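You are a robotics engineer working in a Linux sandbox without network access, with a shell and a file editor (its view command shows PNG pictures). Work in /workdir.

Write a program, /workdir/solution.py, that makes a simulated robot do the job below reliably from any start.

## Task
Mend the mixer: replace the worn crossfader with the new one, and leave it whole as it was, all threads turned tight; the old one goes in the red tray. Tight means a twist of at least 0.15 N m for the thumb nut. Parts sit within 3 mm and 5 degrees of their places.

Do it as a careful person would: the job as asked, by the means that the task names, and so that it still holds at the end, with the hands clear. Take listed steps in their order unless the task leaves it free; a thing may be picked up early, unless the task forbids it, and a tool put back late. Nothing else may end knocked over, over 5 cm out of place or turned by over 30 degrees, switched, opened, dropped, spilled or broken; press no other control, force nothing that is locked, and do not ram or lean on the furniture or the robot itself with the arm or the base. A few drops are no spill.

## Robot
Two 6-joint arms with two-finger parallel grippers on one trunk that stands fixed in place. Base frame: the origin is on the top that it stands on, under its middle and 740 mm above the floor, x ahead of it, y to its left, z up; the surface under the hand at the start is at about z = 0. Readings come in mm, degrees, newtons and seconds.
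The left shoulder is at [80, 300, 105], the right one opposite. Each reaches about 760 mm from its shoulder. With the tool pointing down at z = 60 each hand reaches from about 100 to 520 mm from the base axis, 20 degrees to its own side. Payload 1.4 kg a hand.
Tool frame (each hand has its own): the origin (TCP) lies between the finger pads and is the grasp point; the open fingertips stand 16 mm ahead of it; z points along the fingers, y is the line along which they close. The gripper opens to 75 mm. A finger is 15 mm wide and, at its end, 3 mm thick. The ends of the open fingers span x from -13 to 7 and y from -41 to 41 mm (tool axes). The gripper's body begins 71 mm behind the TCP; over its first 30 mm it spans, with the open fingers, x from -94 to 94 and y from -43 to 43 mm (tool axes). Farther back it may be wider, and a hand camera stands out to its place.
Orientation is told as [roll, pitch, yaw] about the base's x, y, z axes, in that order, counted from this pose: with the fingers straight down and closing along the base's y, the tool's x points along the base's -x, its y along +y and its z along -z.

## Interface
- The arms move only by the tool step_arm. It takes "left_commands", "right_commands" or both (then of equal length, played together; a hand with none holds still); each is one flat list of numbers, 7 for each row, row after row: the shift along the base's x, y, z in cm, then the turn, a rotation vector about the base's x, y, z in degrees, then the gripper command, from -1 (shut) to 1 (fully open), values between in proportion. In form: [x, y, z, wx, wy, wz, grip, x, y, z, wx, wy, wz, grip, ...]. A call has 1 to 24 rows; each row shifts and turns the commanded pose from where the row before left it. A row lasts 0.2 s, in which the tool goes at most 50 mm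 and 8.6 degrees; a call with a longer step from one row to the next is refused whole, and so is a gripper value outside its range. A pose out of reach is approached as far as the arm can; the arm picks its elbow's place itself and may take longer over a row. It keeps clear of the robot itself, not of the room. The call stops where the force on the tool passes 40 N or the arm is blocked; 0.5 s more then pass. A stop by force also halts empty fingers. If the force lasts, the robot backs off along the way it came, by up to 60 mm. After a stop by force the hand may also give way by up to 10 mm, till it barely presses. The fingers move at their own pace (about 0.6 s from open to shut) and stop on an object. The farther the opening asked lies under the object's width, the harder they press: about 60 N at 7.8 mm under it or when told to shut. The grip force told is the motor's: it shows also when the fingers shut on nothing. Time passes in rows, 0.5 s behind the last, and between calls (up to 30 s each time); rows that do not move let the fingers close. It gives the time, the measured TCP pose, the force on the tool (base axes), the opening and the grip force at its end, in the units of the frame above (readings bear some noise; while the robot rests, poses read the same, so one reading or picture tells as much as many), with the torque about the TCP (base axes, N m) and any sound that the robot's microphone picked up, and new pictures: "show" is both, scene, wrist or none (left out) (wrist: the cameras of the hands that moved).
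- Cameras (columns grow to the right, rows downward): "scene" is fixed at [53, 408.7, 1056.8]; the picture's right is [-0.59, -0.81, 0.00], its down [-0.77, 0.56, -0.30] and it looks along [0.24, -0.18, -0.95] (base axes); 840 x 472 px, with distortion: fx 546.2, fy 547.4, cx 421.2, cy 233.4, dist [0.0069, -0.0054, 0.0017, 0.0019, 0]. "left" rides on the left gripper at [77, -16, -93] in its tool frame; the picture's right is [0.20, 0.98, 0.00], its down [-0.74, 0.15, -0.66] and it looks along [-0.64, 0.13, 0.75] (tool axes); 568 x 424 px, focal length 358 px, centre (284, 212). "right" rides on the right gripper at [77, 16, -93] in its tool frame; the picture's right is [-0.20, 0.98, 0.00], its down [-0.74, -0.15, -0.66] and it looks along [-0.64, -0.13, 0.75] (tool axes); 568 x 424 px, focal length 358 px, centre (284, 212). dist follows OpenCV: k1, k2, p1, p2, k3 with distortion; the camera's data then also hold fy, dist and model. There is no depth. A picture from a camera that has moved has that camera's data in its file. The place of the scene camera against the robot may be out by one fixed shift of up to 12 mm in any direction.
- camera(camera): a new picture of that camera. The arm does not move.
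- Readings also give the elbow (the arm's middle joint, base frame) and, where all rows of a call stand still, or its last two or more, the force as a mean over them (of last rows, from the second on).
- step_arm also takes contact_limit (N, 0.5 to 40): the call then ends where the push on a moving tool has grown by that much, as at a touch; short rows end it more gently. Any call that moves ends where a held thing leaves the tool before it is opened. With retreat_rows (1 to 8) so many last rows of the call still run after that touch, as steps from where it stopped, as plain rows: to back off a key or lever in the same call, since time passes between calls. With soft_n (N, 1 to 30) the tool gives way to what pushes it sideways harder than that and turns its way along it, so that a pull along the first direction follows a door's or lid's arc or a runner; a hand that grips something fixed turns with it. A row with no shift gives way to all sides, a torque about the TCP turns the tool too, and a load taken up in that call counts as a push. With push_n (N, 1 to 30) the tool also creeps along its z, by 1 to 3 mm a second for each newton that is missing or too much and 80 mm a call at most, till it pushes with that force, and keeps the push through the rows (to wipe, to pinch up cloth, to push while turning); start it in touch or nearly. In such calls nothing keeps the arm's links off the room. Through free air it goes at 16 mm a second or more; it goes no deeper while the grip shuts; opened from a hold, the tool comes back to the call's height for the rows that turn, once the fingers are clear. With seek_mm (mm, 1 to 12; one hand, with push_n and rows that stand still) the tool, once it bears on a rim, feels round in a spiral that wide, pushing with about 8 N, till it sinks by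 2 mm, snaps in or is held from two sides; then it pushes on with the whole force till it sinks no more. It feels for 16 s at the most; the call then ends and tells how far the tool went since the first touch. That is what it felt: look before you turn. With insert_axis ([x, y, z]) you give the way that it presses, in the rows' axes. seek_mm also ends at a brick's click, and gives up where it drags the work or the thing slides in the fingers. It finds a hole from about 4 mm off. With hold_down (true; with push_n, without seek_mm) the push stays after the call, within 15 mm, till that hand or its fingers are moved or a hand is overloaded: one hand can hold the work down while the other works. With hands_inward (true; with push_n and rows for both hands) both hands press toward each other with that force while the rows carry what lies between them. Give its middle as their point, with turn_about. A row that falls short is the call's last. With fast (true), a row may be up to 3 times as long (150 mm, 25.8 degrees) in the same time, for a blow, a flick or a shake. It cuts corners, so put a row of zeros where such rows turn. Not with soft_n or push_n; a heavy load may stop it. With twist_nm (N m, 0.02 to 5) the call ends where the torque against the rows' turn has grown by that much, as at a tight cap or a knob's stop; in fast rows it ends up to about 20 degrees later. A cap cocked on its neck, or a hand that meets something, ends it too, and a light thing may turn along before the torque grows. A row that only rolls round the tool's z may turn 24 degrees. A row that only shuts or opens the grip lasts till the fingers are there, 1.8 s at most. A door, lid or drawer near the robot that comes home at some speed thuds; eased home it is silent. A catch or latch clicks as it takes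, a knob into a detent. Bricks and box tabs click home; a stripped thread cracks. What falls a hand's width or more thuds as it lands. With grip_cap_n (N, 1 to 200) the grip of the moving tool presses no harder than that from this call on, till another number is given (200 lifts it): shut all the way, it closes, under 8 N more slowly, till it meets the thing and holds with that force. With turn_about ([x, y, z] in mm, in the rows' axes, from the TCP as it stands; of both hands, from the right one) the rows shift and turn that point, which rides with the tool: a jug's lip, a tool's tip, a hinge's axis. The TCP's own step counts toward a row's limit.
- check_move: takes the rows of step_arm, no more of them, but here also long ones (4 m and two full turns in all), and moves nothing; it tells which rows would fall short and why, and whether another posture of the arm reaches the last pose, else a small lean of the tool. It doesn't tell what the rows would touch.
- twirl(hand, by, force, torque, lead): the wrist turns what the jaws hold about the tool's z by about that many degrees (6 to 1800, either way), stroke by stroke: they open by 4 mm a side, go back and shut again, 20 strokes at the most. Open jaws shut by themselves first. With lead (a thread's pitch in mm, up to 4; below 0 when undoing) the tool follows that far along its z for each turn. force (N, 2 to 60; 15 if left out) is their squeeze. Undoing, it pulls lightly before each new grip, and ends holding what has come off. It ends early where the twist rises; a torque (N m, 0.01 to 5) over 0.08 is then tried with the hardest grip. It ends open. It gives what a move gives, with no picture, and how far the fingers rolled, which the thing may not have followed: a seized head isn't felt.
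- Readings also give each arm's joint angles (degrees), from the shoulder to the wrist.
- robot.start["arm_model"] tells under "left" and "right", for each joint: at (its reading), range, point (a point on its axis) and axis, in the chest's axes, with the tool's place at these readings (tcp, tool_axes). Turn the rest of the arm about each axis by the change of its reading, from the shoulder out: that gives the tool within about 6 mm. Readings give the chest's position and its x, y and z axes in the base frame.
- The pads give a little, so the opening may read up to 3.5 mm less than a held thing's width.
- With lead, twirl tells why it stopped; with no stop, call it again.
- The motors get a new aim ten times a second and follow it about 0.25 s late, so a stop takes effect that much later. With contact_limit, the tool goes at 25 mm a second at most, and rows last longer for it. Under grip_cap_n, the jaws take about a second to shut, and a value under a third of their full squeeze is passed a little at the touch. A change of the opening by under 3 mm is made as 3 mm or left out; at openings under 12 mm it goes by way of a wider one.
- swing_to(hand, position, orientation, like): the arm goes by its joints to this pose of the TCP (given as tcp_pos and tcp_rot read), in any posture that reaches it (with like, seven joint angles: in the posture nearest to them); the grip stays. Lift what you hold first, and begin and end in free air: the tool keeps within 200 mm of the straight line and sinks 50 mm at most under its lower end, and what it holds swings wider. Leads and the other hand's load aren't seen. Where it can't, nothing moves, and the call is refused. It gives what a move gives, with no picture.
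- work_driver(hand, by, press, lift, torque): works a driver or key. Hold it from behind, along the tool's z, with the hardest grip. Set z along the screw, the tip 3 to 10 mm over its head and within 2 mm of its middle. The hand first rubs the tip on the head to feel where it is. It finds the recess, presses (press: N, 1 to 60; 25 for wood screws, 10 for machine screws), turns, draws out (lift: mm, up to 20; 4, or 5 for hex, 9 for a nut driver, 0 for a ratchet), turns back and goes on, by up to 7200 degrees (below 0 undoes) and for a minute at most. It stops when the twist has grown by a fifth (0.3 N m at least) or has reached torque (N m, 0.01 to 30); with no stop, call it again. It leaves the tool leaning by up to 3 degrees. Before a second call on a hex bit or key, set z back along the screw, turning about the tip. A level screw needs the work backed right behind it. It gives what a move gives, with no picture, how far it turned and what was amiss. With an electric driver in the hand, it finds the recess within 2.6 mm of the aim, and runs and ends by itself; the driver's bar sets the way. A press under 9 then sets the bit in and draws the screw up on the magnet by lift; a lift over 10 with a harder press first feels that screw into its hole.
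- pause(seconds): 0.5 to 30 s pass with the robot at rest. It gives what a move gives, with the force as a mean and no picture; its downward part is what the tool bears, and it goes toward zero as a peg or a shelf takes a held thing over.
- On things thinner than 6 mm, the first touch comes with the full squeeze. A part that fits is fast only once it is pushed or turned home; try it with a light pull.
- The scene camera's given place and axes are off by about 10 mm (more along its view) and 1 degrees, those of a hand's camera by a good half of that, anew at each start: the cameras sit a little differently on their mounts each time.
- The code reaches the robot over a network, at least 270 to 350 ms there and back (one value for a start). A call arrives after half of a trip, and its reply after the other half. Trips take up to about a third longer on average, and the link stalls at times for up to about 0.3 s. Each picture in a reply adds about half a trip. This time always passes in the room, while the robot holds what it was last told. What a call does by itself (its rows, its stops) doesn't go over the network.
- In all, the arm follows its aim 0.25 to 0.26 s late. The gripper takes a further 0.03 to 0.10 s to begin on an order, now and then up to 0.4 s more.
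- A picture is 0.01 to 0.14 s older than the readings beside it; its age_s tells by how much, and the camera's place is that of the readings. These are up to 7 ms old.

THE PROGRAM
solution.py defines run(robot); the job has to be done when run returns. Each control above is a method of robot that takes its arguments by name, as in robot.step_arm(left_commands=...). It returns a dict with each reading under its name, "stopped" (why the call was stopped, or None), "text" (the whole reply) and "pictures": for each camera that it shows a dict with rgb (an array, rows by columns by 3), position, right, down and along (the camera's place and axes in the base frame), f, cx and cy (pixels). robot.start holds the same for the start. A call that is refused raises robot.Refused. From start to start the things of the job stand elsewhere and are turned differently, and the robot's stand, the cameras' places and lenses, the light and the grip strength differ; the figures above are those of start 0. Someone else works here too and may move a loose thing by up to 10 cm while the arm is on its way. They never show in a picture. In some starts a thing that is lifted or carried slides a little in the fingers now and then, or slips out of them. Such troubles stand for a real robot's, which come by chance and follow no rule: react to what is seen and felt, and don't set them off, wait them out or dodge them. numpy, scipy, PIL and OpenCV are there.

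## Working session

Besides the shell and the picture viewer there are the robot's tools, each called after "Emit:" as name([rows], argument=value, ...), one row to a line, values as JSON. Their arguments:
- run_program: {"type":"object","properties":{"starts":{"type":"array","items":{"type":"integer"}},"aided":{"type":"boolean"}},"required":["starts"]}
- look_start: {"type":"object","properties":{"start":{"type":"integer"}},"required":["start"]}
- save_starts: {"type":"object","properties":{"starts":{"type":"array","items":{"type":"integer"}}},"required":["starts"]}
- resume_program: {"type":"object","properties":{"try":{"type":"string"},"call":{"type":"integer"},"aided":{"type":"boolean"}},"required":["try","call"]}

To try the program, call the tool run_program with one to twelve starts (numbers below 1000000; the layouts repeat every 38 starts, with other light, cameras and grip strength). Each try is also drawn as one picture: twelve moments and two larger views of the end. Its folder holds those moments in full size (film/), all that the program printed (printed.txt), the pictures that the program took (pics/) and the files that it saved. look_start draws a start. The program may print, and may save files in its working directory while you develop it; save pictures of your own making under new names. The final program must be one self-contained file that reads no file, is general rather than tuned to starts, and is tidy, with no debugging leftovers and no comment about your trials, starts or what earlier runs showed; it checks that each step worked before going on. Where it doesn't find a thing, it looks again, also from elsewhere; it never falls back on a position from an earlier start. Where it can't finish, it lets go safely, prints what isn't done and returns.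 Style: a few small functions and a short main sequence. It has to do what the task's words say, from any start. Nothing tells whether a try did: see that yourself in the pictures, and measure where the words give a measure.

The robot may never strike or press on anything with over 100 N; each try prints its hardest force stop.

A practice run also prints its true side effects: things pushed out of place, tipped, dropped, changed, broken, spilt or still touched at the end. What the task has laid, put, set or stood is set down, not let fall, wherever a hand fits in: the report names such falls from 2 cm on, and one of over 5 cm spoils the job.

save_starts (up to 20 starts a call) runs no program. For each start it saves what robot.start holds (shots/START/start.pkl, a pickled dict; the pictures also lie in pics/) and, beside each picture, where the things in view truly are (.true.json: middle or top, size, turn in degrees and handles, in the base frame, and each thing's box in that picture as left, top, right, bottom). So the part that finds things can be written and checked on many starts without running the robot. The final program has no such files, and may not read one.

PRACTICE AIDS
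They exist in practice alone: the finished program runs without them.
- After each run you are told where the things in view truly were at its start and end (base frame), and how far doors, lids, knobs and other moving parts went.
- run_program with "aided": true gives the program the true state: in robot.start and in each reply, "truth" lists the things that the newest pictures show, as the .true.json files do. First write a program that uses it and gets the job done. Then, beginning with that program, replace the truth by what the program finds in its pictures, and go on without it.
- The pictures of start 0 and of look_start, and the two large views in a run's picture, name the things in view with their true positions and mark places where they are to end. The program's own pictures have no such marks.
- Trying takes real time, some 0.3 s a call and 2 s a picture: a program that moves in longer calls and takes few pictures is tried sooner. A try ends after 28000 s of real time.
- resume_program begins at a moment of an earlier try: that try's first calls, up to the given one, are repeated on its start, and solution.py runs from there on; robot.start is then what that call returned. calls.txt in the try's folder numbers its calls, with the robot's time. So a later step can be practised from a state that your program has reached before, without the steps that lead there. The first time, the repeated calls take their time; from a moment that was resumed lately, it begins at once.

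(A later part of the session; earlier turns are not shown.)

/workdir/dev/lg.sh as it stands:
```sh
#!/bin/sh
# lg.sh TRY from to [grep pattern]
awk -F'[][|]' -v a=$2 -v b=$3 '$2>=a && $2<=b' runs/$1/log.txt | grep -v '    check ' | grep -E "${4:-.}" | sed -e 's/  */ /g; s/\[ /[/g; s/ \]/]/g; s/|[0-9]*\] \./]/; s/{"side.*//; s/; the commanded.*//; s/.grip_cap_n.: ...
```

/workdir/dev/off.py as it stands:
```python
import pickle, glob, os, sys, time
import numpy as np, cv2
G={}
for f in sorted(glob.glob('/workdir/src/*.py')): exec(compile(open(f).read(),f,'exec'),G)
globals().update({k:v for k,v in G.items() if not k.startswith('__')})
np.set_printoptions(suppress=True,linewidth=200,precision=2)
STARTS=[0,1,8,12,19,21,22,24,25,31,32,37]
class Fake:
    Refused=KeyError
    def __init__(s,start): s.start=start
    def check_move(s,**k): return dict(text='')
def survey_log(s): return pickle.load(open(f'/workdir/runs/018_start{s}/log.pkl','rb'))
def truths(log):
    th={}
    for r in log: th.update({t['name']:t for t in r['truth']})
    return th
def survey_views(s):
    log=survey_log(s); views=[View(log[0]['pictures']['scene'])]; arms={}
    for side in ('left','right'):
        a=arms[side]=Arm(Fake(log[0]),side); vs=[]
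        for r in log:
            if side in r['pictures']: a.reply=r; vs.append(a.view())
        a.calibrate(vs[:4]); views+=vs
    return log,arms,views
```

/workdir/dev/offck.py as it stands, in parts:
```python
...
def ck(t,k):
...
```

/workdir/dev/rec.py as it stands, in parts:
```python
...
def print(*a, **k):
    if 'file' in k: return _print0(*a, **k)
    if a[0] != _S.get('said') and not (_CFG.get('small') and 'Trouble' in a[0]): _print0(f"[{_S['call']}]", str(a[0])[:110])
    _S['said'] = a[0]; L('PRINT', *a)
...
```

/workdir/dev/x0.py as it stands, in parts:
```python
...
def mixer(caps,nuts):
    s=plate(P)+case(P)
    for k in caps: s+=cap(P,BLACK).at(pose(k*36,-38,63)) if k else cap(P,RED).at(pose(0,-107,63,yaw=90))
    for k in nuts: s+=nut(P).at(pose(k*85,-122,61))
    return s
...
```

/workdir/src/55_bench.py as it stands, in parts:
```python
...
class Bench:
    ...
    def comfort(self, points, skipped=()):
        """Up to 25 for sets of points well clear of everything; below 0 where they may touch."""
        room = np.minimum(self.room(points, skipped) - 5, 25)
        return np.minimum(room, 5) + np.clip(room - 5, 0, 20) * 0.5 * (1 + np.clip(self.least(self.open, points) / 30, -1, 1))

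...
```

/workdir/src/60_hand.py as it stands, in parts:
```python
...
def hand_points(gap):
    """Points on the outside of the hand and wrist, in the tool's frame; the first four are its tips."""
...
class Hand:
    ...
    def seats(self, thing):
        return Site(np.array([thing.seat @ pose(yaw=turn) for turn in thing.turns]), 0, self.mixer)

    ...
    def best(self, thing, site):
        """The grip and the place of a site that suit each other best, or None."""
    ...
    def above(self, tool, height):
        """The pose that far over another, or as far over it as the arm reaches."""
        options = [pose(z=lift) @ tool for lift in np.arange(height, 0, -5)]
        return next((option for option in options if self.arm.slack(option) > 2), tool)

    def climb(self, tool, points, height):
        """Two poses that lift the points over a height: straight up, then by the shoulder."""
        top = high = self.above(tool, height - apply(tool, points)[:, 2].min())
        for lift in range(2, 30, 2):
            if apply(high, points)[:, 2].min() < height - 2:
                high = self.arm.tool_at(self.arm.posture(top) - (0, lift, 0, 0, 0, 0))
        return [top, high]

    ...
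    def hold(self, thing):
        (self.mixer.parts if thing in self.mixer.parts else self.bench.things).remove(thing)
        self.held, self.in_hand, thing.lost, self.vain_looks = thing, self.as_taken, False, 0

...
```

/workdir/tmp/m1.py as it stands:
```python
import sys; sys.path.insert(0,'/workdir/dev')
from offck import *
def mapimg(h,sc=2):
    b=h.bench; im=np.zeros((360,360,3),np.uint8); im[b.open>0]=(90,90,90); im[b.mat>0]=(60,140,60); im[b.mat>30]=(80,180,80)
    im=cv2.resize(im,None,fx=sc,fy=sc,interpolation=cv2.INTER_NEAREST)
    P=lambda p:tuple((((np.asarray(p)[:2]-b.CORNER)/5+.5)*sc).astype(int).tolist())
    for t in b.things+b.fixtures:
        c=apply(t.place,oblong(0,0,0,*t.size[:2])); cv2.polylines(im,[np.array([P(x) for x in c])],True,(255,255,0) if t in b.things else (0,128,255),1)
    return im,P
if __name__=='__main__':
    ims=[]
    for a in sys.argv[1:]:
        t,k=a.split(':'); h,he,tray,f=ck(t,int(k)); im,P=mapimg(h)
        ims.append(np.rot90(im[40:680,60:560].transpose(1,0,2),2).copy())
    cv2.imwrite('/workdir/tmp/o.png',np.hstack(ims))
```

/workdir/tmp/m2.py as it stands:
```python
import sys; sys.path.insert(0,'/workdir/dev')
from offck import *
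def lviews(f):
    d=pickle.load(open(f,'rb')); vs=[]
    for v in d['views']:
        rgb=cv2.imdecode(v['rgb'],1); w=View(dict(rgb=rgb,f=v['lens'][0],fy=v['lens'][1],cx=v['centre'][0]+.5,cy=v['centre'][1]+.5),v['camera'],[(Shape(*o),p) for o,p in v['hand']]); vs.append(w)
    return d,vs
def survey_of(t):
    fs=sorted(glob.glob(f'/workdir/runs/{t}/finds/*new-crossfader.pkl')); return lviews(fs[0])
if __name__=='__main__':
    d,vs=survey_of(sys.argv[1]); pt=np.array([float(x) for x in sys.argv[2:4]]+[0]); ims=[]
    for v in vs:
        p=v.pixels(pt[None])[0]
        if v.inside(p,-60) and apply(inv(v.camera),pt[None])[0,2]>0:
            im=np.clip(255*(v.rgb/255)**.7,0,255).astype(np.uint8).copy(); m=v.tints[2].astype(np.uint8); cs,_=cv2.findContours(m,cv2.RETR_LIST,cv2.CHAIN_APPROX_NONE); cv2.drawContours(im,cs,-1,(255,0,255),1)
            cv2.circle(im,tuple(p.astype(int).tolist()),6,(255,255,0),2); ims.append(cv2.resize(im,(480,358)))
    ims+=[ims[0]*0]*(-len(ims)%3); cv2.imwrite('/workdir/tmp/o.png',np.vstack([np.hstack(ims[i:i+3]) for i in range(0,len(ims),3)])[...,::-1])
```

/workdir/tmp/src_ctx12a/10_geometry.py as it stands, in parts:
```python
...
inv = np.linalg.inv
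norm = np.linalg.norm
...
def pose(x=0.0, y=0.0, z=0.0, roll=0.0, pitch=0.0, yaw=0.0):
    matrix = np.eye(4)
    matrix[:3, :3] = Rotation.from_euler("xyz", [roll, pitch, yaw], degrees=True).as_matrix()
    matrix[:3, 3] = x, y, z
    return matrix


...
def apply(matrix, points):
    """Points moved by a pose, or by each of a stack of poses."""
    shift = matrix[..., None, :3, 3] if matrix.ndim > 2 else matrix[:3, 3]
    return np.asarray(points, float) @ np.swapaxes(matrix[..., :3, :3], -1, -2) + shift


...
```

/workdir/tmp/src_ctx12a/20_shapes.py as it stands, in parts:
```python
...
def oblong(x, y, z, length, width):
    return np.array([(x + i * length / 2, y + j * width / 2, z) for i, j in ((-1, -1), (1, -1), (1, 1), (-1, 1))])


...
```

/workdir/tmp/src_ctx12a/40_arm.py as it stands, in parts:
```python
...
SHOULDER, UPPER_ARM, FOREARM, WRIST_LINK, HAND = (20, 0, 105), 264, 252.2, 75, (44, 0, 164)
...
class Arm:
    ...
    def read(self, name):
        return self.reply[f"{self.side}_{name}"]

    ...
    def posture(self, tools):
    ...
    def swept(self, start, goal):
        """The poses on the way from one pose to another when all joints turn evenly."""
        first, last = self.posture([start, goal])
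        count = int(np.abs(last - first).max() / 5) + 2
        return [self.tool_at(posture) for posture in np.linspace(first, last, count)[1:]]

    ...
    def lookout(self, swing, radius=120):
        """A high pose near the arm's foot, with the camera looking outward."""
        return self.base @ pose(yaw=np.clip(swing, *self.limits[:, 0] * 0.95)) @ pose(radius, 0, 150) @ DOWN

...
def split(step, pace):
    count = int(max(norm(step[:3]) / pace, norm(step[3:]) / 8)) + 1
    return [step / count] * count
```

```bash
cd /workdir && W=200 sh dev/lg.sh 043_start105 806 862 | cut -c1-175 | grep -v "track\|inspect" | head -70
```

```text
[806] l 11 d [-3.4 -2.1 -9.6] [0.1 0.3 0.6] -> [381.1 320.3 22.] [-0.1 -10. 13.7] gap 31.5 F [-0.7 -0.7 0.] Tz 0.0 PIC 
[807] l 11 d [-1. -1.4 -1.3] [0.1 0. 0.3] -> [380.1 318.9 20.4] [0.2 -10.2 14.] gap 31.5 F [-1.2 -0.3 -0.7] Tz -0.03 PIC 
[808] l 1 d [0. 0. 0.] [0. 0. 0.] -> [380.2 319. 20.5] [0.2 -10.3 14.] gap 13.6 F [0.8 0.1 0.1] Tz -0.01 {cap200} 
[809] l 5 d [0. 0. 45.1] [0. 0. 0.] -> [378.8 318.6 61.6] [0.2 -9.8 13.9] gap 13.6 F [-1.4 0. -1.4] Tz -0.02 
[810|2333] plan right cap w13.5 lean10 to [324.2 67.4 65.3] roll -10->-79
[812] l 24 d [-59. -252.7 74.5] [-2.9 -6. 24.4] -> [320.8 65.6 139.4] [-5.4 -13.8 39.7] gap 13.4 F [3.4 -3.9 0.9] Tz 0.05 
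[813] l 6 d [-0.7 0.4 -0.5] [0.7 0. 0.4] -> [320. 66.8 138.5] [-5. -13.9 39.9] gap 13.4 F [-0.1 0. -0.5] Tz 0.06 PIC 
[814] l 12 d [2.5 -2.3 -22.5] [-0.8 0.5 0.1] -> [323.8 65. 116.9] [-5.1 -13.2 40.1] gap 13.4 F [-0.9 0.1 0.7] Tz 0.02 PIC 
[815] l 12 d [-2.3 -1.1 -16.2] [-0.3 -0.1 -0.2] -> [320.5 63.3 99.5] [-5.3 -13.1 40.] gap 13.4 F [-0.3 -0.7 -0.7] Tz 0.03 PIC 
[816] l 11 d [-1.5 0.6 1.2] [-0.1 0. -0.1] -> [318.7 63.8 100.8] [-5.5 -12.9 39.9] gap 13.4 F [-1. 0.6 0.] Tz -0.02 PIC 
[817] l 11 d [0.5 0.6 0.3] [0.1 0. 0.1] -> [319.3 64.1 101.3] [-5.4 -13.1 39.9] gap 13.4 F [0.9 -1. -0.1] Tz 0.02 PIC 
[818] l 5 d [0. 0. -8.] [0. 0. 0.] -> [319.9 63.5 95.6] [-5.7 -13.1 40.] gap 13.4 F [1.3 -0.6 1.2] Tz -0.02 
[819] l 20 d [0. 0. 0.] [0. 0. 0.] -> [319.4 64.7 93.7] [-5.2 -13.2 39.7] gap 13.4 F [-0.4 -0.1 0.9] Tz -0.02 
[820] l 4 d [0. 0. -9.] [0. 0. 0.] -> [319.7 64.9 87.6] [-5.6 -13.3 39.9] gap 13.4 F [1. -1.9 3.9] Tz -0.01 
[820|2365] SINKS right cap True [0.1 -1.4 0.8] entry-depth 1
[821] l 1 d [0.4 0.8 0.3] [0. -0.3 0.] -> [319.9 65.1 87.6] [-5.6 -13.3 39.9] gap 13.4 F [-0.1 -0.4 2.1] Tz -0.02 
[822] l 1 d [0. 0. 0.] [0. 0. 0.] -> [320. 65.1 87.1] [-5.6 -13.4 39.9] gap 21.6 F [1.1 -0.5 1.3] Tz 0.01 
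[823] l 1 d [0. 0. 0.] [0. 0. 0.] -> [319.9 65. 87.1] [-5.6 -13.4 39.9] gap 13.4 F [-0.3 -0.7 1.6] Tz 0.0 
[824] l 1 d [0. 0. -5.] [0. 0. 0.] -> [319.9 64.8 86.8] [-5.7 -13.4 39.9] gap 13.4 F [0.9 -1.3 4.5] Tz 0.0 
[825] l 1 d [0. 0. -5.] [0.1 0. 0.] -> [319.6 64.6 86.4] [-6.1 -13.4 40.] gap 13.4 F [1.7 -1.8 8.3] Tz 0.02 
[826] l 1 d [0. 0. -5.] [0.3 0.3 0.] -> [319.7 64.9 86.] [-6.2 -13.4 39.8] gap 13.4 F [0.6 -0.9 9.6] Tz -0.02 
[827] l 1 d [0. 0. -5.] [0.3 0.3 0.2] -> [319.3 64.6 85.9] [-6.8 -13.5 40.] gap 13.4 F [0.9 0. 11.6] Tz 0.01 
[828] l 1 d [0. 0. -5.] [0.7 0.6 0.2] -> [318.9 64.1 85.] [-6.2 -13.4 39.8] gap 13.4 F [-0.9 1.7 13.5] Tz -0.06 
[829] l 1 d [0. 0. -5.] [0.3 0.3 0.1] -> [319.3 64.5 84.5] [-6.2 -13.4 40.] gap 13.4 F [-2.2 3.1 15.1] Tz -0.03 
[830] l 1 d [0. 0. -5.] [0.4 0.3 0.1] -> [319.5 64.8 83.9] [-6. -13.3 39.8] gap 13.4 F [-2.8 3.5 18.1] Tz -0.01 
[831] l 1 d [0. 0. -5.] [0.3 0.2 0.1] -> [319. 63.9 84.] [-6.1 -13.3 40.] gap 13.4 F [-1.2 2.1 20.4] Tz -0.06 
[832] l 1 d [0. 0. -5.] [0.3 0.2 0.] -> [319.2 63.9 83.4] [-6. -13.3 40.] gap 13.4 F [-2.8 3. 22.3] Tz -0.02 
[833] l 6 d [-0.5 -1. 40.8] [-3. -2.5 -0.7] -> [319.5 64.5 87.1] [-6.5 -13.5 40.2] gap 13.4 F [1.4 -1.4 4.4] Tz -0.02 
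[834] l 1 d [0. 0. 0.] [0. 0. 0.] -> [319.1 64.5 83.4] [-6.1 -13.4 40.] gap 21.6 F [0.2 -0.4 3.] Tz -0.02 
[835] l 1 d [0. 0. 0.] [0. 0. 0.] -> [319.4 64.2 83.4] [-6.2 -13.4 40.1] gap 13.4 F [0.7 0.2 1.8] Tz -0.04 
[836] l 1 d [0. 0. -5.] [0. 0. 0.] -> [319.4 64.4 83.3] [-6.6 -13.5 40.2] gap 13.4 F [1.9 -0.9 4.9] Tz 0.01 
[837] l 1 d [0. 0. -5.] [0.2 0.3 0.] -> [319.6 64.7 83.] [-6.7 -13.5 40.1] gap 13.4 F [0.2 -0.9 7.9] Tz -0.03 
[838] l 1 d [0. 0. -5.] [0.2 0.3 0.1] -> [319.6 64.7 82.6] [-6.6 -13.3 40.2] gap 13.6 F [-1.2 2.3 8.7] Tz -0.06 
[839] l 1 d [0. 0. -5.] [0.3 0.1 0.] -> [319.2 64.1 82.2] [-6.7 -13.4 40.] gap 13.6 F [0.4 0. 13.8] Tz -0.01 
[840] l 1 d [0. 0. -5.] [0.3 0.3 0.2] -> [319.1 64.1 81.8] [-6.6 -13.4 40.] gap 13.6 F [-1.4 0.9 15.8] Tz -0.01 
[841] l 1 d [0. 0. -5.] [0.3 0.2 0.1] -> [319. 63.7 81.4] [-6.7 -13.4 40.] gap 13.6 F [-1.9 1.5 16.9] Tz -0.05 
[842] l 1 d [0. 0. -5.] [0.3 0.3 0.2] -> [319.4 64.2 81.1] [-6.8 -13.5 40.1] gap 13.6 F [0.4 2. 20.] Tz 0.02 
[843] l 1 d [0. 0. -5.] [0.3 0.3 0.1] -> [319. 64. 80.8] [-6.8 -13.4 40.1] gap 13.6 F [-3.3 4.6 20.3] Tz -0.08 
[844] l 1 d [0. 0. -5.] [0.3 0.3 0.1] -> [319. 63.8 80.3] [-6.7 -13.4 40.] gap 13.6 F [-1.6 2.5 24.5] Tz -0.09 
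[845] l 1 d [0. 0. -5.] [0.3 0.3 0.2] -> [318.9 63.8 79.1] [-6.5 -13.3 40.] gap 13.6 F [-2.7 3.1 27.2] Tz -0.01 
[846] l 1 d [0. 0. -5.] [0.3 0.1 0.1] -> [318.4 64. 76.2] [-6. -13.2 40.1] gap 13.6 F [-2.9 4.8 27.] Tz -0.11 
[847] l 1 d [0. 0. -5.] [-0.1 -0.3 0.] -> [317.6 65.3 74.5] [-6. -13.3 40.] gap 13.6 F [-2.2 2.3 30.] Tz 0.01 
[848] l 1 d [0. 0. -5.] [0. -0.1 0.] -> [317.2 65. 74.1] [-6. -13.2 40.] gap 13.6 F [-2. 4.6 31.] Tz 0.0 
[849] l 1 d [0. 0. -5.] [0. -0.3 0.1] -> [317.2 64.9 74.] [-6.4 -13.3 40.1] gap 13.6 F [-2.4 4. 34.1] Tz -0.12 
[850] l 1 d [0. 0. -5.] [0.1 0.1 0.] -> [318.2 64.5 83.5] [-7.4 -13.5 40.2] gap 13.4 F [-0.1 0.1 6.] Tz 0.0 STOP stopped in row 1 (left hand): the force on the tool passed its
[850|2400] PRINT Trouble: stopped in row 1 (left hand): the force on the tool passed its limit at 40 N (the readings are from after the stop)
[851] l 1 d [0. 0.3 0.6] [-0.1 0.4 -0.3] -> [319. 64.7 83.5] [-7.5 -13.4 40.2] gap 13.4 F [-2.1 0.9 4.] Tz 0.03 
[853] l 4 d [-0.1 0. 30.] [0. 0. 0.] -> [317.4 66.1 104.6] [-6.3 -13.3 39.9] gap 13.4 F [-0.6 1.6 -1.] Tz -0.04 
[855|2404] plan right cap w13.5 lean10 to [200. -20. 0.] roll -79->-20
[857] l 24 d [-120. -84.6 -34.8] [6.6 2.5 -83.3] -> [197.4 -20.3 70.4] [0.5 -10.8 -45.2] gap 13.4 F [0.1 1.2 -1.2] Tz -0.01 
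[858] l 5 d [0.7 -0.7 0.4] [-0.6 0.2 -0.3] -> [197.5 -20.4 69.1] [0.3 -10.7 -45.2] gap 13.4 F [1.2 -4. -0.2] Tz 0.0 PIC 
[859] l 12 d [-1.3 3.7 -31.6] [0.3 0.7 0.1] -> [195.9 -16.8 37.4] [0. -10. -45.] gap 13.4 F [0.3 -0.5 -0.1] Tz -0.03 
[860] l 1 d [0. 0. -5.] [0. 0. 0.] -> [196.1 -16.5 34.8] [-0.1 -10.2 -45.] gap 13.4 F [-0.4 -0.6 0.8] Tz 0.01 
[861] l 1 d [0. 0. -5.] [0.2 0.1 0.] -> [196.1 -16.9 30.1] [-0.1 -10.2 -44.9] gap 13.4 F [-1. -0.5 1.4] Tz 0.03 
[862] l 1 d [0. 0. -5.] [0.2 0. -0.1] -> [195.9 -17. 25.2] [0. -10. -45.] gap 13.4 F [0.2 -0.7 0.8] Tz 0.01 
```

```bash
cd /workdir && cat > tmp/snaps.py <<'E'
import re,glob,sys
for d in sorted(glob.glob('runs/038_*')+glob.glob('runs/041_*')+glob.glob('runs/043_*')):
    L=open(d+'/log.txt').read().split('\n'); out=[]; i=0
    while i<len(L):
        m=re.search(r'SINKS (.* cap|new crossfader) True',L[i])
        if m:
            rows=[];res='?'
            for l in L[i+1:i+60]:
                r=re.search(r'd \[([^\]]*)\].*-> \[([^\]]*)\].* gap (\S+) F \[([^\]]*)\]',l)
                if 'Trouble' in l: res='FAIL';break
                if not r: continue
                rows.append((float(r[1].split()[2]),float(r[2].split()[2]),float(r[4].split()[2])))
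                if 'snap' in l: res='';break
            n=sum(x[0]==-5 for x in rows); z=[x[1] for x in rows if x[0]==-5]
            out.append(f"{m[1][:3]}:n{n} F{max(x[2] for x in rows):.0f} dz{z[0]-z[-2] if len(z)>1 else 0:.0f}{res}")
        i+=1
    if out: print(d[5:],' | '.join(out))
E
python3 tmp/snaps.py
```

```text
038_start55 new:n5 F22 dz1 | lef:n3 F12 dz1 | rig:n7 F24 dz2 | red:n5 F23 dz1
038_start58 new:n8 F22 dz2 | lef:n22 F26 dz6
038_start65 new:n3 F18 dz0 | lef:n8 F25 dz2 | rig:n5 F19 dz1 | red:n7 F27 dz3
038_start66 new:n4 F12 dz0 | lef:n20 F22 dz4 | rig:n18 F23 dz5 | red:n7 F18 dz2
038_start68 new:n3 F15 dz0 | lef:n17 F23 dz5 | rig:n6 F15 dz2 | red:n7 F26 dz2
038_start71 new:n3 F11 dz0 | lef:n5 F13 dz1 | rig:n5 F13 dz0 | red:n5 F19 dz1
038_start72 new:n5 F24 dz0 | lef:n7 F22 dz1 | rig:n3 F12 dz0 | red:n3 F15 dz0
038_start73 new:n4 F18 dz1 | lef:n7 F19 dz1 | rig:n6 F19 dz1 | red:n3 F14 dz0
041_start101 new:n9 F19 dz2 | lef:n6 F17 dz2 | rig:n6 F18 dz1 | red:n8 F18 dz1
041_start102 new:n4 F15 dz1 | lef:n7 F20 dz2 | rig:n8 F26 dz3 | red:n8 F33 dz4
041_start105 new:n6 F19 dz2 | lef:n7 F15 dz3 | rig:n22 F36 dz12FAIL | rig:n19 F25 dz4 | red:n9 F26 dz3
041_start108 new:n9 F36 dz5FAIL | new:n4 F18 dz1 | lef:n7 F25 dz2 | rig:n4 F19 dz1 | red:n8 F32 dz5
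041_start112 new:n9 F25 dz2 | lef:n21 F23 dz6 | rig:n8 F18 dz2 | red:n7 F20 dz1
041_start83 new:n6 F27 dz3 | lef:n8 F25 dz1 | rig:n8 F26 dz2 | red:n6 F24 dz1
041_start86 new:n4 F19 dz1 | lef:n19 F27 dz10 | rig:n6 F18 dz1 | red:n7 F24 dz1
041_start94 new:n5 F21 dz2 | lef:n8 F22 dz2 | rig:n6 F18 dz2 | red:n5 F19 dz1
041_start96 new:n9 F27 dz2 | lef:n8 F18 dz2 | rig:n21 F26 dz3 | red:n18 F25 dz3
041_start97 new:n6 F28 dz2 | lef:n3 F12 dz0 | rig:n3 F16 dz0 | red:n4 F20 dz1
041_start99 new:n18 F20 dz2
043_start105 new:n5 F17 dz2 | lef:n7 F17 dz2 | rig:n24 F34 dz13FAIL | rig:n19 F25 dz4 | red:n8 F22 dz2
043_start107 new:n6 F23 dz2 | lef:n7 F17 dz2 | rig:n4 F13 dz1 | red:n8 F27 dz2
043_start108 new:n5 F22 dz1 | lef:n7 F25 dz2 | rig:n4 F18 dz0 | red:n7 F29 dz3
043_start114 new:n9 F21 dz2 | lef:n21 F25 dz5 | rig:n7 F16 dz2 | red:n6 F15 dz1
043_start115 new:n4 F19 dz1 | lef:n8 F23 dz3 | rig:n9 F28 dz5 | red:n6 F22 dz1
043_start116 new:n4 F16 dz1 | lef:n8 F22 dz1 | rig:n6 F16 dz1 | red:n5 F17 dz0
043_start120 new:n5 F19 dz1 | lef:n7 F18 dz2 | rig:n8 F24 dz1 | red:n3 F13 dz0
043_start122 new:n4 F17 dz1 | lef:n8 F27 dz3 | rig:n8 F22 dz3 | red:n6 F21 dz1
043_start133 new:n4 F15 dz1 | lef:n5 F14 dz1 | rig:n4 F16 dz1
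043_start136 new:n17 F21 dz5 | lef:n7 F20 dz1 | rig:n9 F26 dz3 | red:n20 F24 dz5
043_start151 new:n9 F15 dz3
043_start99 new:n19 F22 dz2 | lef:n9 F15 dz1 | rig:n7 F13 dz1 | red:n7 F16 dz0
```

```bash
cd /workdir && ls runs/043_start108/ runs/043_start108/film | head -50; W=200 sh dev/lg.sh 043_start108 402 425 | cut -c1-170 | head -30; W=200 sh dev/lg.sh 043_start108 296 320 | cut -c1-170 | grep -v "track\|inspect"| head -20
```

```text
runs/043_start108/:
calls.txt
ck00.pkl
ck01.pkl
ck02.pkl
ck03.pkl
ck04.pkl
ck05.pkl
ck06.pkl
ck07.pkl
ck08.pkl
ck09.pkl
ck10.pkl
ck11.pkl
ck12.pkl
ck13.pkl
ck14.pkl
film
film.png
finds
fits
log.txt
pics
printed.txt
solution.py

runs/043_start108/film:
00_0s.png
01_54s.png
02_113s.png
03_182s.png
04_287s.png
05_471s.png
06_781s.png
07_969s.png
08_1196s.png
09_1476s.png
10_1822s.png
11_2164s.png
[402] l 6 d [-0.1 0. 55.] [0. 0. 0.] -> [-140.8 207.7 79.3] [-1.5 0.5 -60.1] gap 11.8 F [-0.1 -0.3 -3.9] Tz -0.01 
[413|1131] plan face plate w11.6 lean0 to [262.1 240.9 53.6] roll -83->73
[425] l 24 d [137. -7.6 67.5] [-4.3 -3.7 -63.7] -> [-41.8 198.4 154.8] [-8.1 -5. -117.5] gap 11.8 F [-9.4 2.9 -2.9] Tz 0.75 
[296] l 14 d [6.8 6.8 -40.8] [0.3 -0.7 -0.2] -> [354.3 223.2 103.2] [1.3 -1.5 -95.3] gap 30.0 F [-0.3 0. 0.6] Tz 0.0 PIC 
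[297] l 13 d [-0.2 -0. -24.9] [0.1 -0.3 0.] -> [355.1 223.5 78.5] [1.7 -1.4 -95.2] gap 30.0 F [0. 0.8 -1.] Tz 0.0 PIC 
[298] l 11 d [-1.4 0.4 -0.1] [-0. 0.4 -0.1] -> [353.4 223.1 77.9] [1.3 -1.4 -95.4] gap 30.0 F [0.3 -1.3 0.3] Tz -0.01 PIC 
[299] l 1 d [0. 0. 0.] [0. 0. 0.] -> [353.3 223.4 77.9] [1.3 -1.5 -95.4] gap 11.8 F [0.6 -1.1 -0.2] Tz 0.0 {cap200} 
[300] l 6 d [-0.1 0.1 55.] [0. 0. 0.] -> [358.6 221.3 126.] [1.7 -1.7 -95.4] gap 11.8 F [-0.8 -0.1 -4.] Tz 0.0 
[301|911] plan face plate w11.6 lean0 to [-200. 180. 0.] roll 73->-82
[303] l 24 d [-228.6 -74. 22.8] [1.5 2.1 8.4] -> [130.3 146.1 153.9] [1.3 -0.1 -86.4] gap 11.8 F [1.3 -0.6 -1.1] Tz -0.02 
[304] l 24 d [-203.4 75.4 7.2] [-0.8 1.7 -29.1] -> [-78. 220.4 160.4] [0.9 -1.9 -116.2] gap 11.8 F [-2.4 0.3 -2.1] Tz -0.02 
[305] l 24 d [-31.4 -3.4 -86.3] [2.9 0.1 56.] -> [-103.5 224.1 72.5] [2.5 -0.6 -59.9] gap 11.8 F [-0.3 0.1 -2.2] Tz 0.01 
[306] l 1 d [0. 0. 0.] [0. 0. 0.] -> [-103.5 224.1 72.5] [2.5 -0.6 -59.9] gap 11.8 F [0. -0.7 -2.7] Tz 0.02 PIC 
[307] l 12 d [-10.5 -5.6 -23.2] [-1.4 2.6 -0.2] -> [-112.9 219.3 49.2] [-0.1 -0.5 -59.9] gap 11.8 F [0.4 -1.2 -2.6] Tz 0.02 
[308] l 1 d [0. 0. -5.] [0. 0. 0.] -> [-112.9 219.1 45.6] [-0.4 -0.5 -59.9] gap 11.8 F [-0.4 0.9 -2.1] Tz 0.0 
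[309] l 1 d [0. 0. -5.] [0.2 -0.2 0.] -> [-116.1 217.1 42.] [-1.1 -0.2 -60.] gap 11.8 F [0. 0.3 0.] Tz 0.09 
[310] l 1 d [0. 0. -5.] [0.1 -0.8 0.1] -> [-119.2 216.2 39.4] [-1.5 -0.1 -60.1] gap 11.8 F [0.7 0.4 0.3] Tz 0.03 
[311] l 1 d [0. 0. -5.] [0.3 -1. 0.1] -> [-124.7 214.9 35.9] [-1.9 -0.2 -60.2] gap 11.8 F [2.8 2.1 1.] Tz -0.1 
[312] l 1 d [0. 0. -5.] [0.5 -1. 0.3] -> [-129.1 211.9 33.2] [-2.2 -0.2 -60.] gap 11.8 F [2.8 2.4 0.2] Tz 0.12 
[313] l 1 d [0. 0. -5.] [0.7 -1. 0.1] -> [-135.2 207.7 30.9] [-2.6 -0.1 -60.] gap 11.8 F [1.8 1.2 3.8] Tz 0.09 
[314] l 1 d [0. 0. -5.] [0.7 -1. 0.1] -> [-136.4 208. 30.6] [-2.1 0. -60.] gap 12.0 F [4.1 0.8 9.3] Tz 0.12 
[315] l 1 d [0. 0. -5.] [0.5 -1. 0.1] -> [-136.3 208. 29.6] [-1.4 0.1 -60.] gap 12.0 F [5.8 1. 13.] Tz 0.08 
[316] l 4 d [-23.4 -11.3 7.4] [-3.2 7.4 -0.9] -> [-142.8 205. 31.] [-3.5 0.6 -60.1] gap 12.0 F [1.8 0.3 8.] Tz 0.08 
```

```bash
cd /workdir && awk '/^\[402\]/,/^\[425\]/' runs/043_start108/log.txt | cut -c1-150; cat > tmp/t5.py <<'E'
import sys; sys.path.insert(0,'/workdir/dev')
from offck import *
hand,helper,tray,fader=ck('043_start108',9)
plate=hand.mixer.plate; arm=hand.arm
g=hand.best(plate,hand.seats(plate))[0]
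print(g.pose.round(1), plate.place[:3,3])
arm.reply=dict(arm.reply); arm.reply['left_tcp_pos']=[-140.8,207.7,79.3]; arm.reply['left_tcp_rot']=[-1.5,.5,-60.1]; arm.opening=0
hand.as_taken=inv(g.pose); hand.grip=g; hand.hold(plate)
goal=hand.above(hand.mixer.place@plate.seat@g.pose,50)
load=apply(hand.in_hand,plate.points); points=np.r_[hand_points(0),load]
out=[]
for height in (108,145):
    first,last=hand.climb(arm.tool,points,height),hand.climb(goal,points,height)[::-1]
    swings=arm.posture([arm.tool,goal])[:,0]
    for radius,roll in ((None,0),(230,0),(175,0),(170,20),(170,-20),(120,0),(200,0),(200,20),(200,-20),(170,40),(170,-40),(145,20),(145,-20),(145,40),(145,-40)):
        stops=first+[arm.lookout(s,radius)@pose(yaw=roll) for s in swings if radius]+last
        path=np.array([stops[0]]+[st for a,b in zip(stops,stops[1:]) for st in arm.swept(a,b)])
        off=norm(apply(inv(arm.base)@path,load)[...,:2],axis=-1).min(-1)-60
        c=hand.bench.comfort(apply(path,points)); comfort=np.minimum(c,off)
        out.append((comfort.min()+comfort.mean()-.1*len(path),height,radius,roll,off.min(),c.min(),norm(path[:,:2,3]-(-40,0),axis=1).min(),norm((path@inv(pose(*HAND)))[:,:2,3]-(-40,0),axis=1).min()))
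for o in sorted(out,key=lambda o:-o[0]): print([round(float(x)) if x is not None else None for x in o])
E
python3 tmp/t5.py
```

```text
[[ -0.   -1.    0.  -94.3]
 [ -1.    0.    0.    9. ]
 [ -0.    0.   -1.   22. ]
 [  0.    0.    0.    1. ]] [-236.49  164.16   17.69]
[-7, 145, 200, 20, -8, -13, 116, 74]
[-7, 108, 200, 20, -8, -13, 116, 74]
[-12, 145, 170, 20, -17, 2, 146, 104]
[-12, 108, 170, 20, -17, -12, 146, 104]
[-12, 145, 175, 0, -9, -20, 141, 97]
[-12, 108, 175, 0, -9, -20, 141, 97]
[-17, 145, 200, -20, -1, -24, 116, 75]
[-17, 108, 200, -20, -1, -24, 116, 75]
[-17, 145, 170, -20, -6, -25, 146, 105]
[-17, 108, 170, -20, -6, -25, 146, 105]
[-17, 145, 200, 0, -2, -24, 116, 73]
[-17, 108, 200, 0, -3, -24, 116, 73]
[-19, 108, 145, -40, -8, -25, 171, 136]
[-19, 145, 145, -40, -8, -25, 171, 136]
[-21, 145, 170, -40, -4, -28, 146, 111]
[-21, 108, 170, -40, -4, -28, 146, 111]
[-21, 145, 230, 0, 4, -28, 86, 43]
[-21, 108, 230, 0, 3, -28, 86, 43]
[-23, 145, 145, -20, -11, -27, 171, 129]
[-23, 108, 145, -20, -11, -27, 171, 129]
[-27, 145, None, 0, 2, -25, 102, 73]
[-27, 108, None, 0, 2, -25, 102, 73]
[-27, 108, 145, 20, -24, -15, 171, 129]
[-28, 145, 145, 20, -24, -6, 171, 129]
[-33, 108, 120, 0, -22, -14, 196, 152]
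[-33, 145, 120, 0, -22, -12, 196, 152]
[-37, 108, 170, 40, -31, -19, 146, 111]
[-37, 145, 170, 40, -31, -10, 146, 111]
[-56, 108, 145, 40, -39, -19, 171, 135]
[-56, 145, 145, 40, -39, -12, 171, 135]
```

```bash
cd /workdir && grep -E "^\[(40[3-9]|41[0-9]|42[0-4])\|" runs/043_start108/log.txt | cut -c1-190; grep -n "plan face plate" runs/0{41,43}_start{108,107,133}/log.txt runs/030_start{19,31,32}/log.txt 2>/dev/null | cut -c1-140; python3 - <<'E'
import sys; sys.path.insert(0,'/workdir/dev')
from offck import *
hand,helper,tray,fader=ck('043_start108',6)
m=hand.bench.mat; im=np.zeros(m.shape+(3,),np.uint8); im[hand.bench.open>0]=(70,70,70); im[m>0]=(60,160,60)
def px(p): return (int((p[1]+900)/5*3),int((p[0]+600)/5*3))
im=cv2.resize(im.transpose(1,0,2),None,fx=3,fy=3,interpolation=0)
for th in hand.bench.things+hand.bench.fixtures:
    c=apply(th.place,oblong(0,0,0,*th.size[:2])); cv2.polylines(im,[np.array([px(p) for p in c])],True,(255,255,255))
cv2.imwrite('tmp/o.png',im[100:800,150:1050][::-1,::-1])
E
```

```text
[403|1131]    check left hand would fall short: row 11, 12, 13, 14, 15, 21, 22 (row 11: the arm would meet the robot's body; short by 14.0 mm and 5.0 degrees; another pos
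[404|1131]    check left hand would fall short: row 11, 12, 13, 14, 15 (row 11: the arm would meet the robot's body; short by 14.0 mm and 5.0 degrees; another posture of 
[405|1131]    check left hand would fall short: row 10, 11, 12, 13, 14, 15, 16, 17, 18, 21, 22 (row 10: the arm would meet the robot's body; short by 45.0 mm and 15.0 deg
[406|1131]    check left hand would fall short: row 10, 11, 12, 13, 14, 15, 16, 17 (row 10: the arm would meet the robot's body; short by 45.0 mm and 15.0 degrees; anothe
[407|1131]    check left hand would fall short: row 8, 9, 21, 22 (row 8: the arm would meet the robot's body; short by 5.0 mm and 2.0 degrees; another posture of the arm 
[408|1131]    check left hand would fall short: row 8, 9 (row 8: the arm would meet the robot's body; short by 5.0 mm and 2.0 degrees; another posture of the arm reaches 
[409|1131]    check left hand would fall short: row 9, 10, 11, 12, 13, 14, 15, 16, 17, 18, 19, 20, 21, 22, 23, 24 (row 9: the arm would meet the robot's body; short by 9.
[410|1131]    check left hand would fall short: row 9, 10, 11, 12, 13, 14, 15, 16, 17, 18, 19, 20, 21, 22, 23, 24 (row 9: the arm would meet the robot's body; short by 9.
[411|1131]    check left hand would fall short: row 6, 7, 8, 9, 10, 11, 12, 13, 14, 15, 16, 17, 18, 19, 20, 21, 22, 23, 24 (row 6: the arm would meet the robot's body; sh
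[412|1131]    check left hand would fall short: row 6, 7, 8, 9, 10, 11, 12, 13, 14, 15, 16, 17, 18, 19, 20, 21, 22, 23, 24 (row 6: the arm would meet the robot's body; sh
[413|1131] plan face plate w11.6 lean0 to [262.1 240.9  53.6] roll -83->73
[414|1131]    check left hand would fall short: row 12, 13, 14, 15, 22, 23 (row 12: the arm would meet the robot's body; short by 45.0 mm and 15.0 degrees; another postur
[415|1131]    check left hand would fall short: row 12, 13, 14, 15 (row 12: the arm would meet the robot's body; short by 45.0 mm and 15.0 degrees; another posture of the
[416|1131]    check left hand would fall short: row 10, 11, 12, 13, 14, 15, 16, 17, 18, 19, 20, 22, 23 (row 10: the arm would meet the robot's body; short by 16.0 mm and 
[417|1131]    check left hand would fall short: row 10, 11, 12, 13, 14, 15, 16, 17, 18 (row 10: the arm would meet the robot's body; short by 16.0 mm and 5.0 degrees; ano
[418|1131]    check left hand would fall short: row 9, 22, 23 (row 9: the arm would meet the robot's body; short by 33.0 mm and 11.0 degrees; another posture of the arm r
[419|1131]    check left hand would fall short: row 9 (row 9: the arm would meet the robot's body; short by 33.0 mm and 11.0 degrees; another posture of the arm reaches t
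[420|1131]    check left hand would fall short: row 10, 11, 12, 13, 14, 15, 16, 17, 18, 19, 20, 21, 22, 23, 24 (row 10: the arm would meet the robot's body; short by 28.0
[421|1131]    check left hand would fall short: row 10, 11, 12, 13, 14, 15, 16, 17, 18, 19, 20, 21, 22, 23, 24 (row 10: the arm would meet the robot's body; short by 28.0
[422|1131]    check left hand would fall short: row 6, 7, 8, 9, 10, 11, 12, 13, 14, 15, 16, 17, 18, 19, 20, 21, 22, 23, 24 (row 6: the arm would meet the robot's body; sh
[423|1131]    check left hand would fall short: row 6, 7, 8, 9, 10, 11, 12, 13, 14, 15, 16, 17, 18, 19, 20, 21, 22, 23, 24 (row 6: the arm would meet the robot's body; sh
runs/041_start108/log.txt:317:[292|927] plan face plate w11.6 lean0 to [-200.  180.    0.] roll 72->-82
runs/041_start108/log.txt:332:[305|962] plan face plate w11.6 lean0 to [-200.  180.    0.] roll 73->-82
runs/041_start108/log.txt:483:[435|1214] plan face plate w11.6 lean0 to [257.4 241.3  56.4] roll -84->72
runs/041_start108/log.txt:491:[442|1233] plan face plate w11.6 lean0 to [262.1 240.7  53.8] roll -84->73
runs/041_start108/log.txt:512:[458|1267] plan face plate w11.6 lean0 to [262.1 240.7  53.8] roll -84->73
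runs/041_start108/log.txt:526:[472|1285] plan face plate w11.6 lean0 to [-200.  180.    0.] roll 0->-82
runs/041_start108/log.txt:544:[491|1316] plan face plate w11.6 lean0 to [262.1 240.7  53.8] roll -81->73
runs/041_start108/log.txt:554:[500|1345] plan face plate w11.6 lean0 to [261.9 240.4  53.7] roll -81->73
runs/041_start108/log.txt:572:[514|1376] plan face plate w11.6 lean0 to [261.9 240.4  53.7] roll -81->73
runs/043_start108/log.txt:315:[292|877] plan face plate w11.6 lean0 to [-200.  180.    0.] roll 72->-82
runs/043_start108/log.txt:327:[301|911] plan face plate w11.6 lean0 to [-200.  180.    0.] roll 73->-82
runs/043_start108/log.txt:430:[386|1082] plan face plate w11.6 lean0 to [257.6 241.6  56.6] roll -84->72
runs/043_start108/log.txt:438:[393|1100] plan face plate w11.6 lean0 to [262.1 240.9  53.6] roll -84->73
runs/043_start108/log.txt:461:[413|1131] plan face plate w11.6 lean0 to [262.1 240.9  53.6] roll -83->73
runs/043_start108/log.txt:487:[441|1153] plan face plate w11.6 lean0 to [-200.  180.    0.] roll -1->-82
runs/043_start108/log.txt:508:[463|1187] plan face plate w11.6 lean0 to [262.1 240.9  53.6] roll -83->73
runs/043_start108/log.txt:518:[472|1217] plan face plate w11.6 lean0 to [261.7 240.6  53.4] roll -83->73
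runs/043_start108/log.txt:540:[491|1248] plan face plate w11.6 lean0 to [261.7 240.6  53.4] roll -83->73
runs/043_start107/log.txt:636:[638|1513] plan face plate w11.6 lean0 to [320. 280.   0.] roll 26->66
runs/043_start107/log.txt:646:[646|1541] plan face plate w11.6 lean0 to [320. 280.   0.] roll 26->66
runs/043_start107/log.txt:750:[734|1710] plan face plate w11.6 lean0 to [249.   91.6  57.7] roll 67->25
runs/043_start107/log.txt:758:[741|1726] plan face plate w11.6 lean0 to [245.5  89.9  60.4] roll 67->25
runs/043_start107/log.txt:769:[749|1746] plan face plate w11.6 lean0 to [245.5  89.9  60.4] roll 67->25
runs/043_start133/log.txt:327:[307|871] plan face plate w11.6 lean0 to [-140.  160.    0.] roll 48->-45
runs/043_start133/log.txt:337:[315|897] plan face plate w11.6 lean0 to [-140.  160.    0.] roll 47->-45
runs/043_start133/log.txt:439:[403|1061] plan face plate w11.6 lean10 to [244.4 113.3  59.1] roll -62->16
runs/043_start133/log.txt:447:[410|1080] plan face plate w11.6 lean10 to [238.  119.1  55.2] roll -62->15
runs/043_start133/log.txt:460:[419|1107] plan face plate w11.6 lean10 to [238.  119.1  55.2] roll -62->15
runs/030_start19/log.txt:424:[410|938] plan face plate w11.6 lean0 to [520. 260.   0.] roll 15->76
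runs/030_start19/log.txt:436:[419|967] plan face plate w11.6 lean0 to [520. 260.   0.] roll 15->76
runs/030_start19/log.txt:543:[503|1145] plan face plate w11.6 lean0 to [240.4 111.2  59. ] roll 76->15
runs/030_start19/log.txt:551:[510|1163] plan face plate w11.6 lean0 to [234.2 115.9  55.4] roll 76->15
runs/030_start19/log.txt:562:[518|1184] plan face plate w11.6 lean0 to [234.2 115.9  55.4] roll 76->15
runs/030_start31/log.txt:342:[307|915] plan face plate w11.6 lean0 to [-140.  160.    0.] roll 26->-67
runs/030_start31/log.txt:356:[317|948] plan face plate w11.6 lean0 to [-140.  160.    0.] roll 26->-67
runs/030_start31/log.txt:460:[399|1119] plan face plate w11.6 lean0 to [250.8  91.9  57.4] roll -67->26
runs/030_start31/log.txt:468:[406|1134] plan face plate w11.6 lean0 to [247.3  90.3  60.7] roll -67->26
runs/030_start31/log.txt:480:[415|1160] plan face plate w11.6 lean0 to [247.3  90.3  60.7] roll -67->26
runs/030_start32/log.txt:346:[309|891] plan face plate w11.6 lean10 to [-200.  140.    0.] roll 77->100
runs/030_start32/log.txt:356:[317|916] plan face plate w11.6 lean10 to [-200.  140.    0.] roll 79->100
```

View /workdir/tmp/o.png

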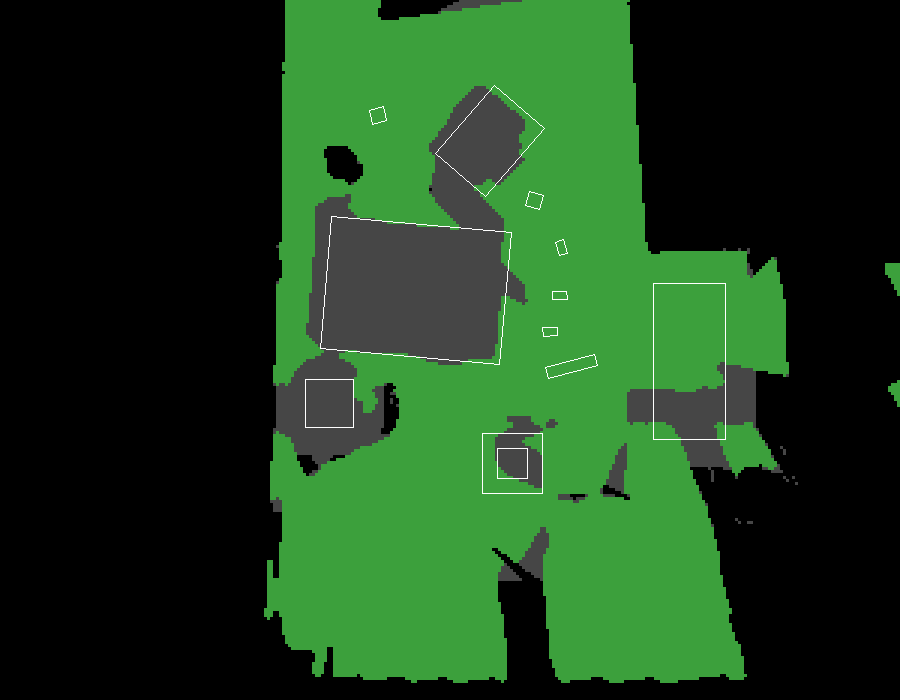

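```bash
cd /workdir && for d in runs/03[38]_* runs/04[13]_* runs/030_*; do n=$(basename $d); s=${n#*start}; l=$(grep -m1 "plan face plate" $d/log.txt | sed -E 's/.*to (\[[^]]*\]).*/\1/' | tr -s ' '); [ -n "$l" ] && echo "L$((s % 38)) $n $l"; done | sort -V | awk '{printf "%s | ", $0; if (NR%4==0) print ""}'; echo; cat tmp/m8.py | head -50
```

```text
L0 043_start114 [140. 0. 0.] | L1 043_start115 [300. 540. 0.] | L2 043_start116 [420. 580. 0.] | L3 033_start3 [520. 340. 0.] | 
L4 033_start4 [300. 560. 0.] | L5 033_start5 [400. 500. 0.] | L6 043_start120 [160. -60. 0.] | L7 033_start7 [140. -80. 0.] | 
L7 041_start83 [160. -20. 0.] | L8 030_start8 [260. 100. 0.] | L8 043_start122 [220. 100. 0.] | L9 033_start9 [380. 460. 0.] | 
L10 033_start10 [300. 420. 0.] | L10 041_start86 [420. 540. 0.] | L11 033_start11 [320. 500. 0.] | L14 033_start14 [380. 460. 0.] | 
L15 033_start15 [400. 520. 0.] | L16 033_start16 [300. 460. 0.] | L17 038_start55 [360. 520. 0.] | L18 041_start94 [240. -60. 0.] | 
L19 030_start19 [520. 260. 0.] | L19 043_start133 [-140. 160. 0.] | L20 038_start58 [ 180. -100. 0.] | L20 041_start96 [180. -80. 0.] | 
L21 033_start21 [440. 460. 0.] | L21 041_start97 [440. 460. 0.] | L22 030_start22 [-180. -140. 0.] | L22 043_start136 [180. 60. 0.] | 
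L23 041_start99 [220. 0. 0.] | L23 043_start99 [220. 0. 0.] | L25 030_start25 [160. 60. 0.] | L25 041_start101 [160. 0. 0.] | 
L26 041_start102 [320. 460. 0.] | L27 038_start65 [400. 520. 0.] | L28 038_start66 [140. 20. 0.] | L29 041_start105 [200. -80. 0.] | 
L29 043_start105 [200. -80. 0.] | L30 038_start68 [420. 560. 0.] | L31 030_start31 [-140. 160. 0.] | L31 043_start107 [320. 280. 0.] | 
L32 030_start32 [-200. 140. 0.] | L32 041_start108 [-200. 180. 0.] | L32 043_start108 [-200. 180. 0.] | L33 038_start71 [320. 420. 0.] | 
L34 038_start72 [380. 500. 0.] | L35 038_start73 [180. 80. 0.] | L36 041_start112 [240. -60. 0.] | L37 043_start151 [220. 40. 0.] | 

import sys; sys.path.insert(0,'/workdir/tmp')
from m2 import *
from m1 import mapimg
def fresh(t):
    d,vs=survey_of(t); h,he,tray,f=ck(t,0)
    for x in (h,he): x.bench=Bench(vs,x.bench.things,x.bench.fixtures)
    return h,he,tray,f,d
Hand.rest=lambda s:None
def dry(t):
    h,he,tray,f,d=fresh(t); m=h.mixer; out=[]; t0=time.time()
    for k in range(5):
        if f.place[2,2]>.9 and h.choose(f,h.seats(f)): break
        try: w,site=way_to_stand(h,f,k>0); c=w.choose(f,site)
        except Trouble: c=None
        if not c: out.append('NOWAY fader'); break
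        f.place=c[1]; f.place=f.levelled; out.append(f"{w.arm.side[0]}{c[0].lean}>{c[1][:2,3].round()}")
    for p in m.caps+m.nuts+[m.plate]:
        c=h.choose(p,h.spots(p))
        if not c: out.append('NOWAY '+p.name); continue
        m.parts.remove(p); p.place=c[1]; h.bench.things.append(p); out.append(f"{p.name[:6]} {c[0].lean}{'/%d'%c[0].stroke if c[0].stroke else ''}" + (f" margin {h.bench.room(apply(p.place,p.points),[p]):.0f}/{h.bench.least(h.bench.mat,apply(p.place,p.points)):.0f}" if p is m.plate else ''))
    for p in [f,m.plate]+m.nuts+m.caps:
        if not h.choose(p,h.seats(p)): out.append('NOBACK '+p.name)
    print(t,round(time.time()-t0),' '.join(out).replace('. ',' ').replace('.]',']'))
    im,P=mapimg(h,1)
    for th in d['truth']:
        if 'centre' in th and not any(k in th['name'] for k in('mixer','plate','nut','cap','fader','tray')):
            cv2.polylines(im,[np.array([P(x) for x in apply(pose(*th['centre'],yaw=th['yaw']),oblong(0,0,0,*th['size'][:2]))])],True,(255,0,255),1)
    im=np.rot90(im[20:340,30:280].transpose(1,0,2),2).copy(); cv2.putText(im,t[9:],(4,14),0,.5,(255,255,255),1); return im
if __name__=='__main__':
    from multiprocessing import Pool
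    ims=Pool(2).map(dry,sys.argv[1:]); ims+=[ims[0]*0]*(-len(ims)%4); cv2.imwrite('/workdir/tmp/o.png',np.vstack([np.hstack(ims[i:i+4]) for i in range(0,len(ims),4)]))
```

```bash
cd /workdir && ls runs/043_start151/pics | sed -n '1,3p;400,404p'; ls runs/043_start151/pics | wc -l; cat dev/off.py | head -40; sed -n 1,60p src/30_vision.py
```

```text
000_left.json
000_left.png
000_right.json
643_right.png
644_right.json
644_right.png
645_right.json
645_right.png
622
import pickle, glob, os, sys, time
import numpy as np, cv2
G={}
for f in sorted(glob.glob('/workdir/src/*.py')): exec(compile(open(f).read(),f,'exec'),G)
globals().update({k:v for k,v in G.items() if not k.startswith('__')})
np.set_printoptions(suppress=True,linewidth=200,precision=2)
STARTS=[0,1,8,12,19,21,22,24,25,31,32,37]
class Fake:
    Refused=KeyError
    def __init__(s,start): s.start=start
    def check_move(s,**k): return dict(text='')
def survey_log(s): return pickle.load(open(f'/workdir/runs/018_start{s}/log.pkl','rb'))
def truths(log):
    th={}
    for r in log: th.update({t['name']:t for t in r['truth']})
    return th
def survey_views(s):
    log=survey_log(s); views=[View(log[0]['pictures']['scene'])]; arms={}
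    for side in ('left','right'):
        a=arms[side]=Arm(Fake(log[0]),side); vs=[]
        for r in log:
            if side in r['pictures']: a.reply=r; vs.append(a.view())
        a.calibrate(vs[:4]); views+=vs
    return log,arms,views


# ---------------------------------------------------------------- fitting shapes to pictures

TINTS = (RED, BLUE, MAT, SILVER, BLACK)


class View:
    """A picture with the pose of its camera and the parts of the robot that show in it."""
    blur = 0.7

    def __init__(self, picture, camera=None, hand=()):
        self.rgb, self.hand = picture["rgb"].astype(np.float32), list(hand)
        self.lens = np.array([picture["f"], picture.get("fy", picture["f"])])
        self.centre = np.array([picture["cx"], picture["cy"]]) - 0.5
        self.matrix = np.r_[np.c_[np.diag(self.lens), self.centre], [(0, 0, 1)]]
        if picture.get("dist") is not None:
            self.rgb = cv2.undistort(self.rgb, self.matrix, np.asarray(picture["dist"], float))
        self.size = np.array(self.rgb.shape[1::-1])
        self.smooth = cv2.GaussianBlur(self.rgb, (0, 0), self.blur)
        self.camera = camera_pose(picture) if camera is None else camera

    def tone(self, rgb):
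        """Colours as this view shows them."""
        return rgb

    def project(self, points):
        """Pixels of points that are given in the camera's frame."""
        return points[..., :2] / np.maximum(points[..., 2:], 1) * self.lens + self.centre

    def pixels(self, points):
        return self.project(apply(inv(self.camera), points))

    def inside(self, pixels, margin=0):
        return ((pixels >= margin) & (pixels <= self.size - 1 - margin)).all(-1)

    def overhead(self, image, corner, cell, count):
        """An image of this view, laid onto a square grid that starts at a pose."""
        plane = (inv(self.camera) @ corner)[:3, [0, 1, 3]] * (cell, cell, 1)
        return cv2.warpPerspective(image, self.matrix @ plane, (count, count), flags=cv2.WARP_INVERSE_MAP)

    def toned(self, tone, blur):
        view = copy(self)
        view.tone, view.blur = tone, blur
        view.rgb = view.smooth = cv2.GaussianBlur(tone(self.rgb), (0, 0), blur)
        return view

    @property
    def plain(self):
        return self

    @cached_property
    def hues(self):
        """This view without its brightness, and so without shadows."""
        return self.toned(lambda rgb: 1000 * (rgb + 4) / (rgb + 4).sum(-1, keepdims=True), 1.8)

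    @cached_property
    def lifted(self):
        """This view with its dark parts brought out."""
        return self.toned(lambda rgb: 70 * np.log(rgb + 3), 1.0)
```

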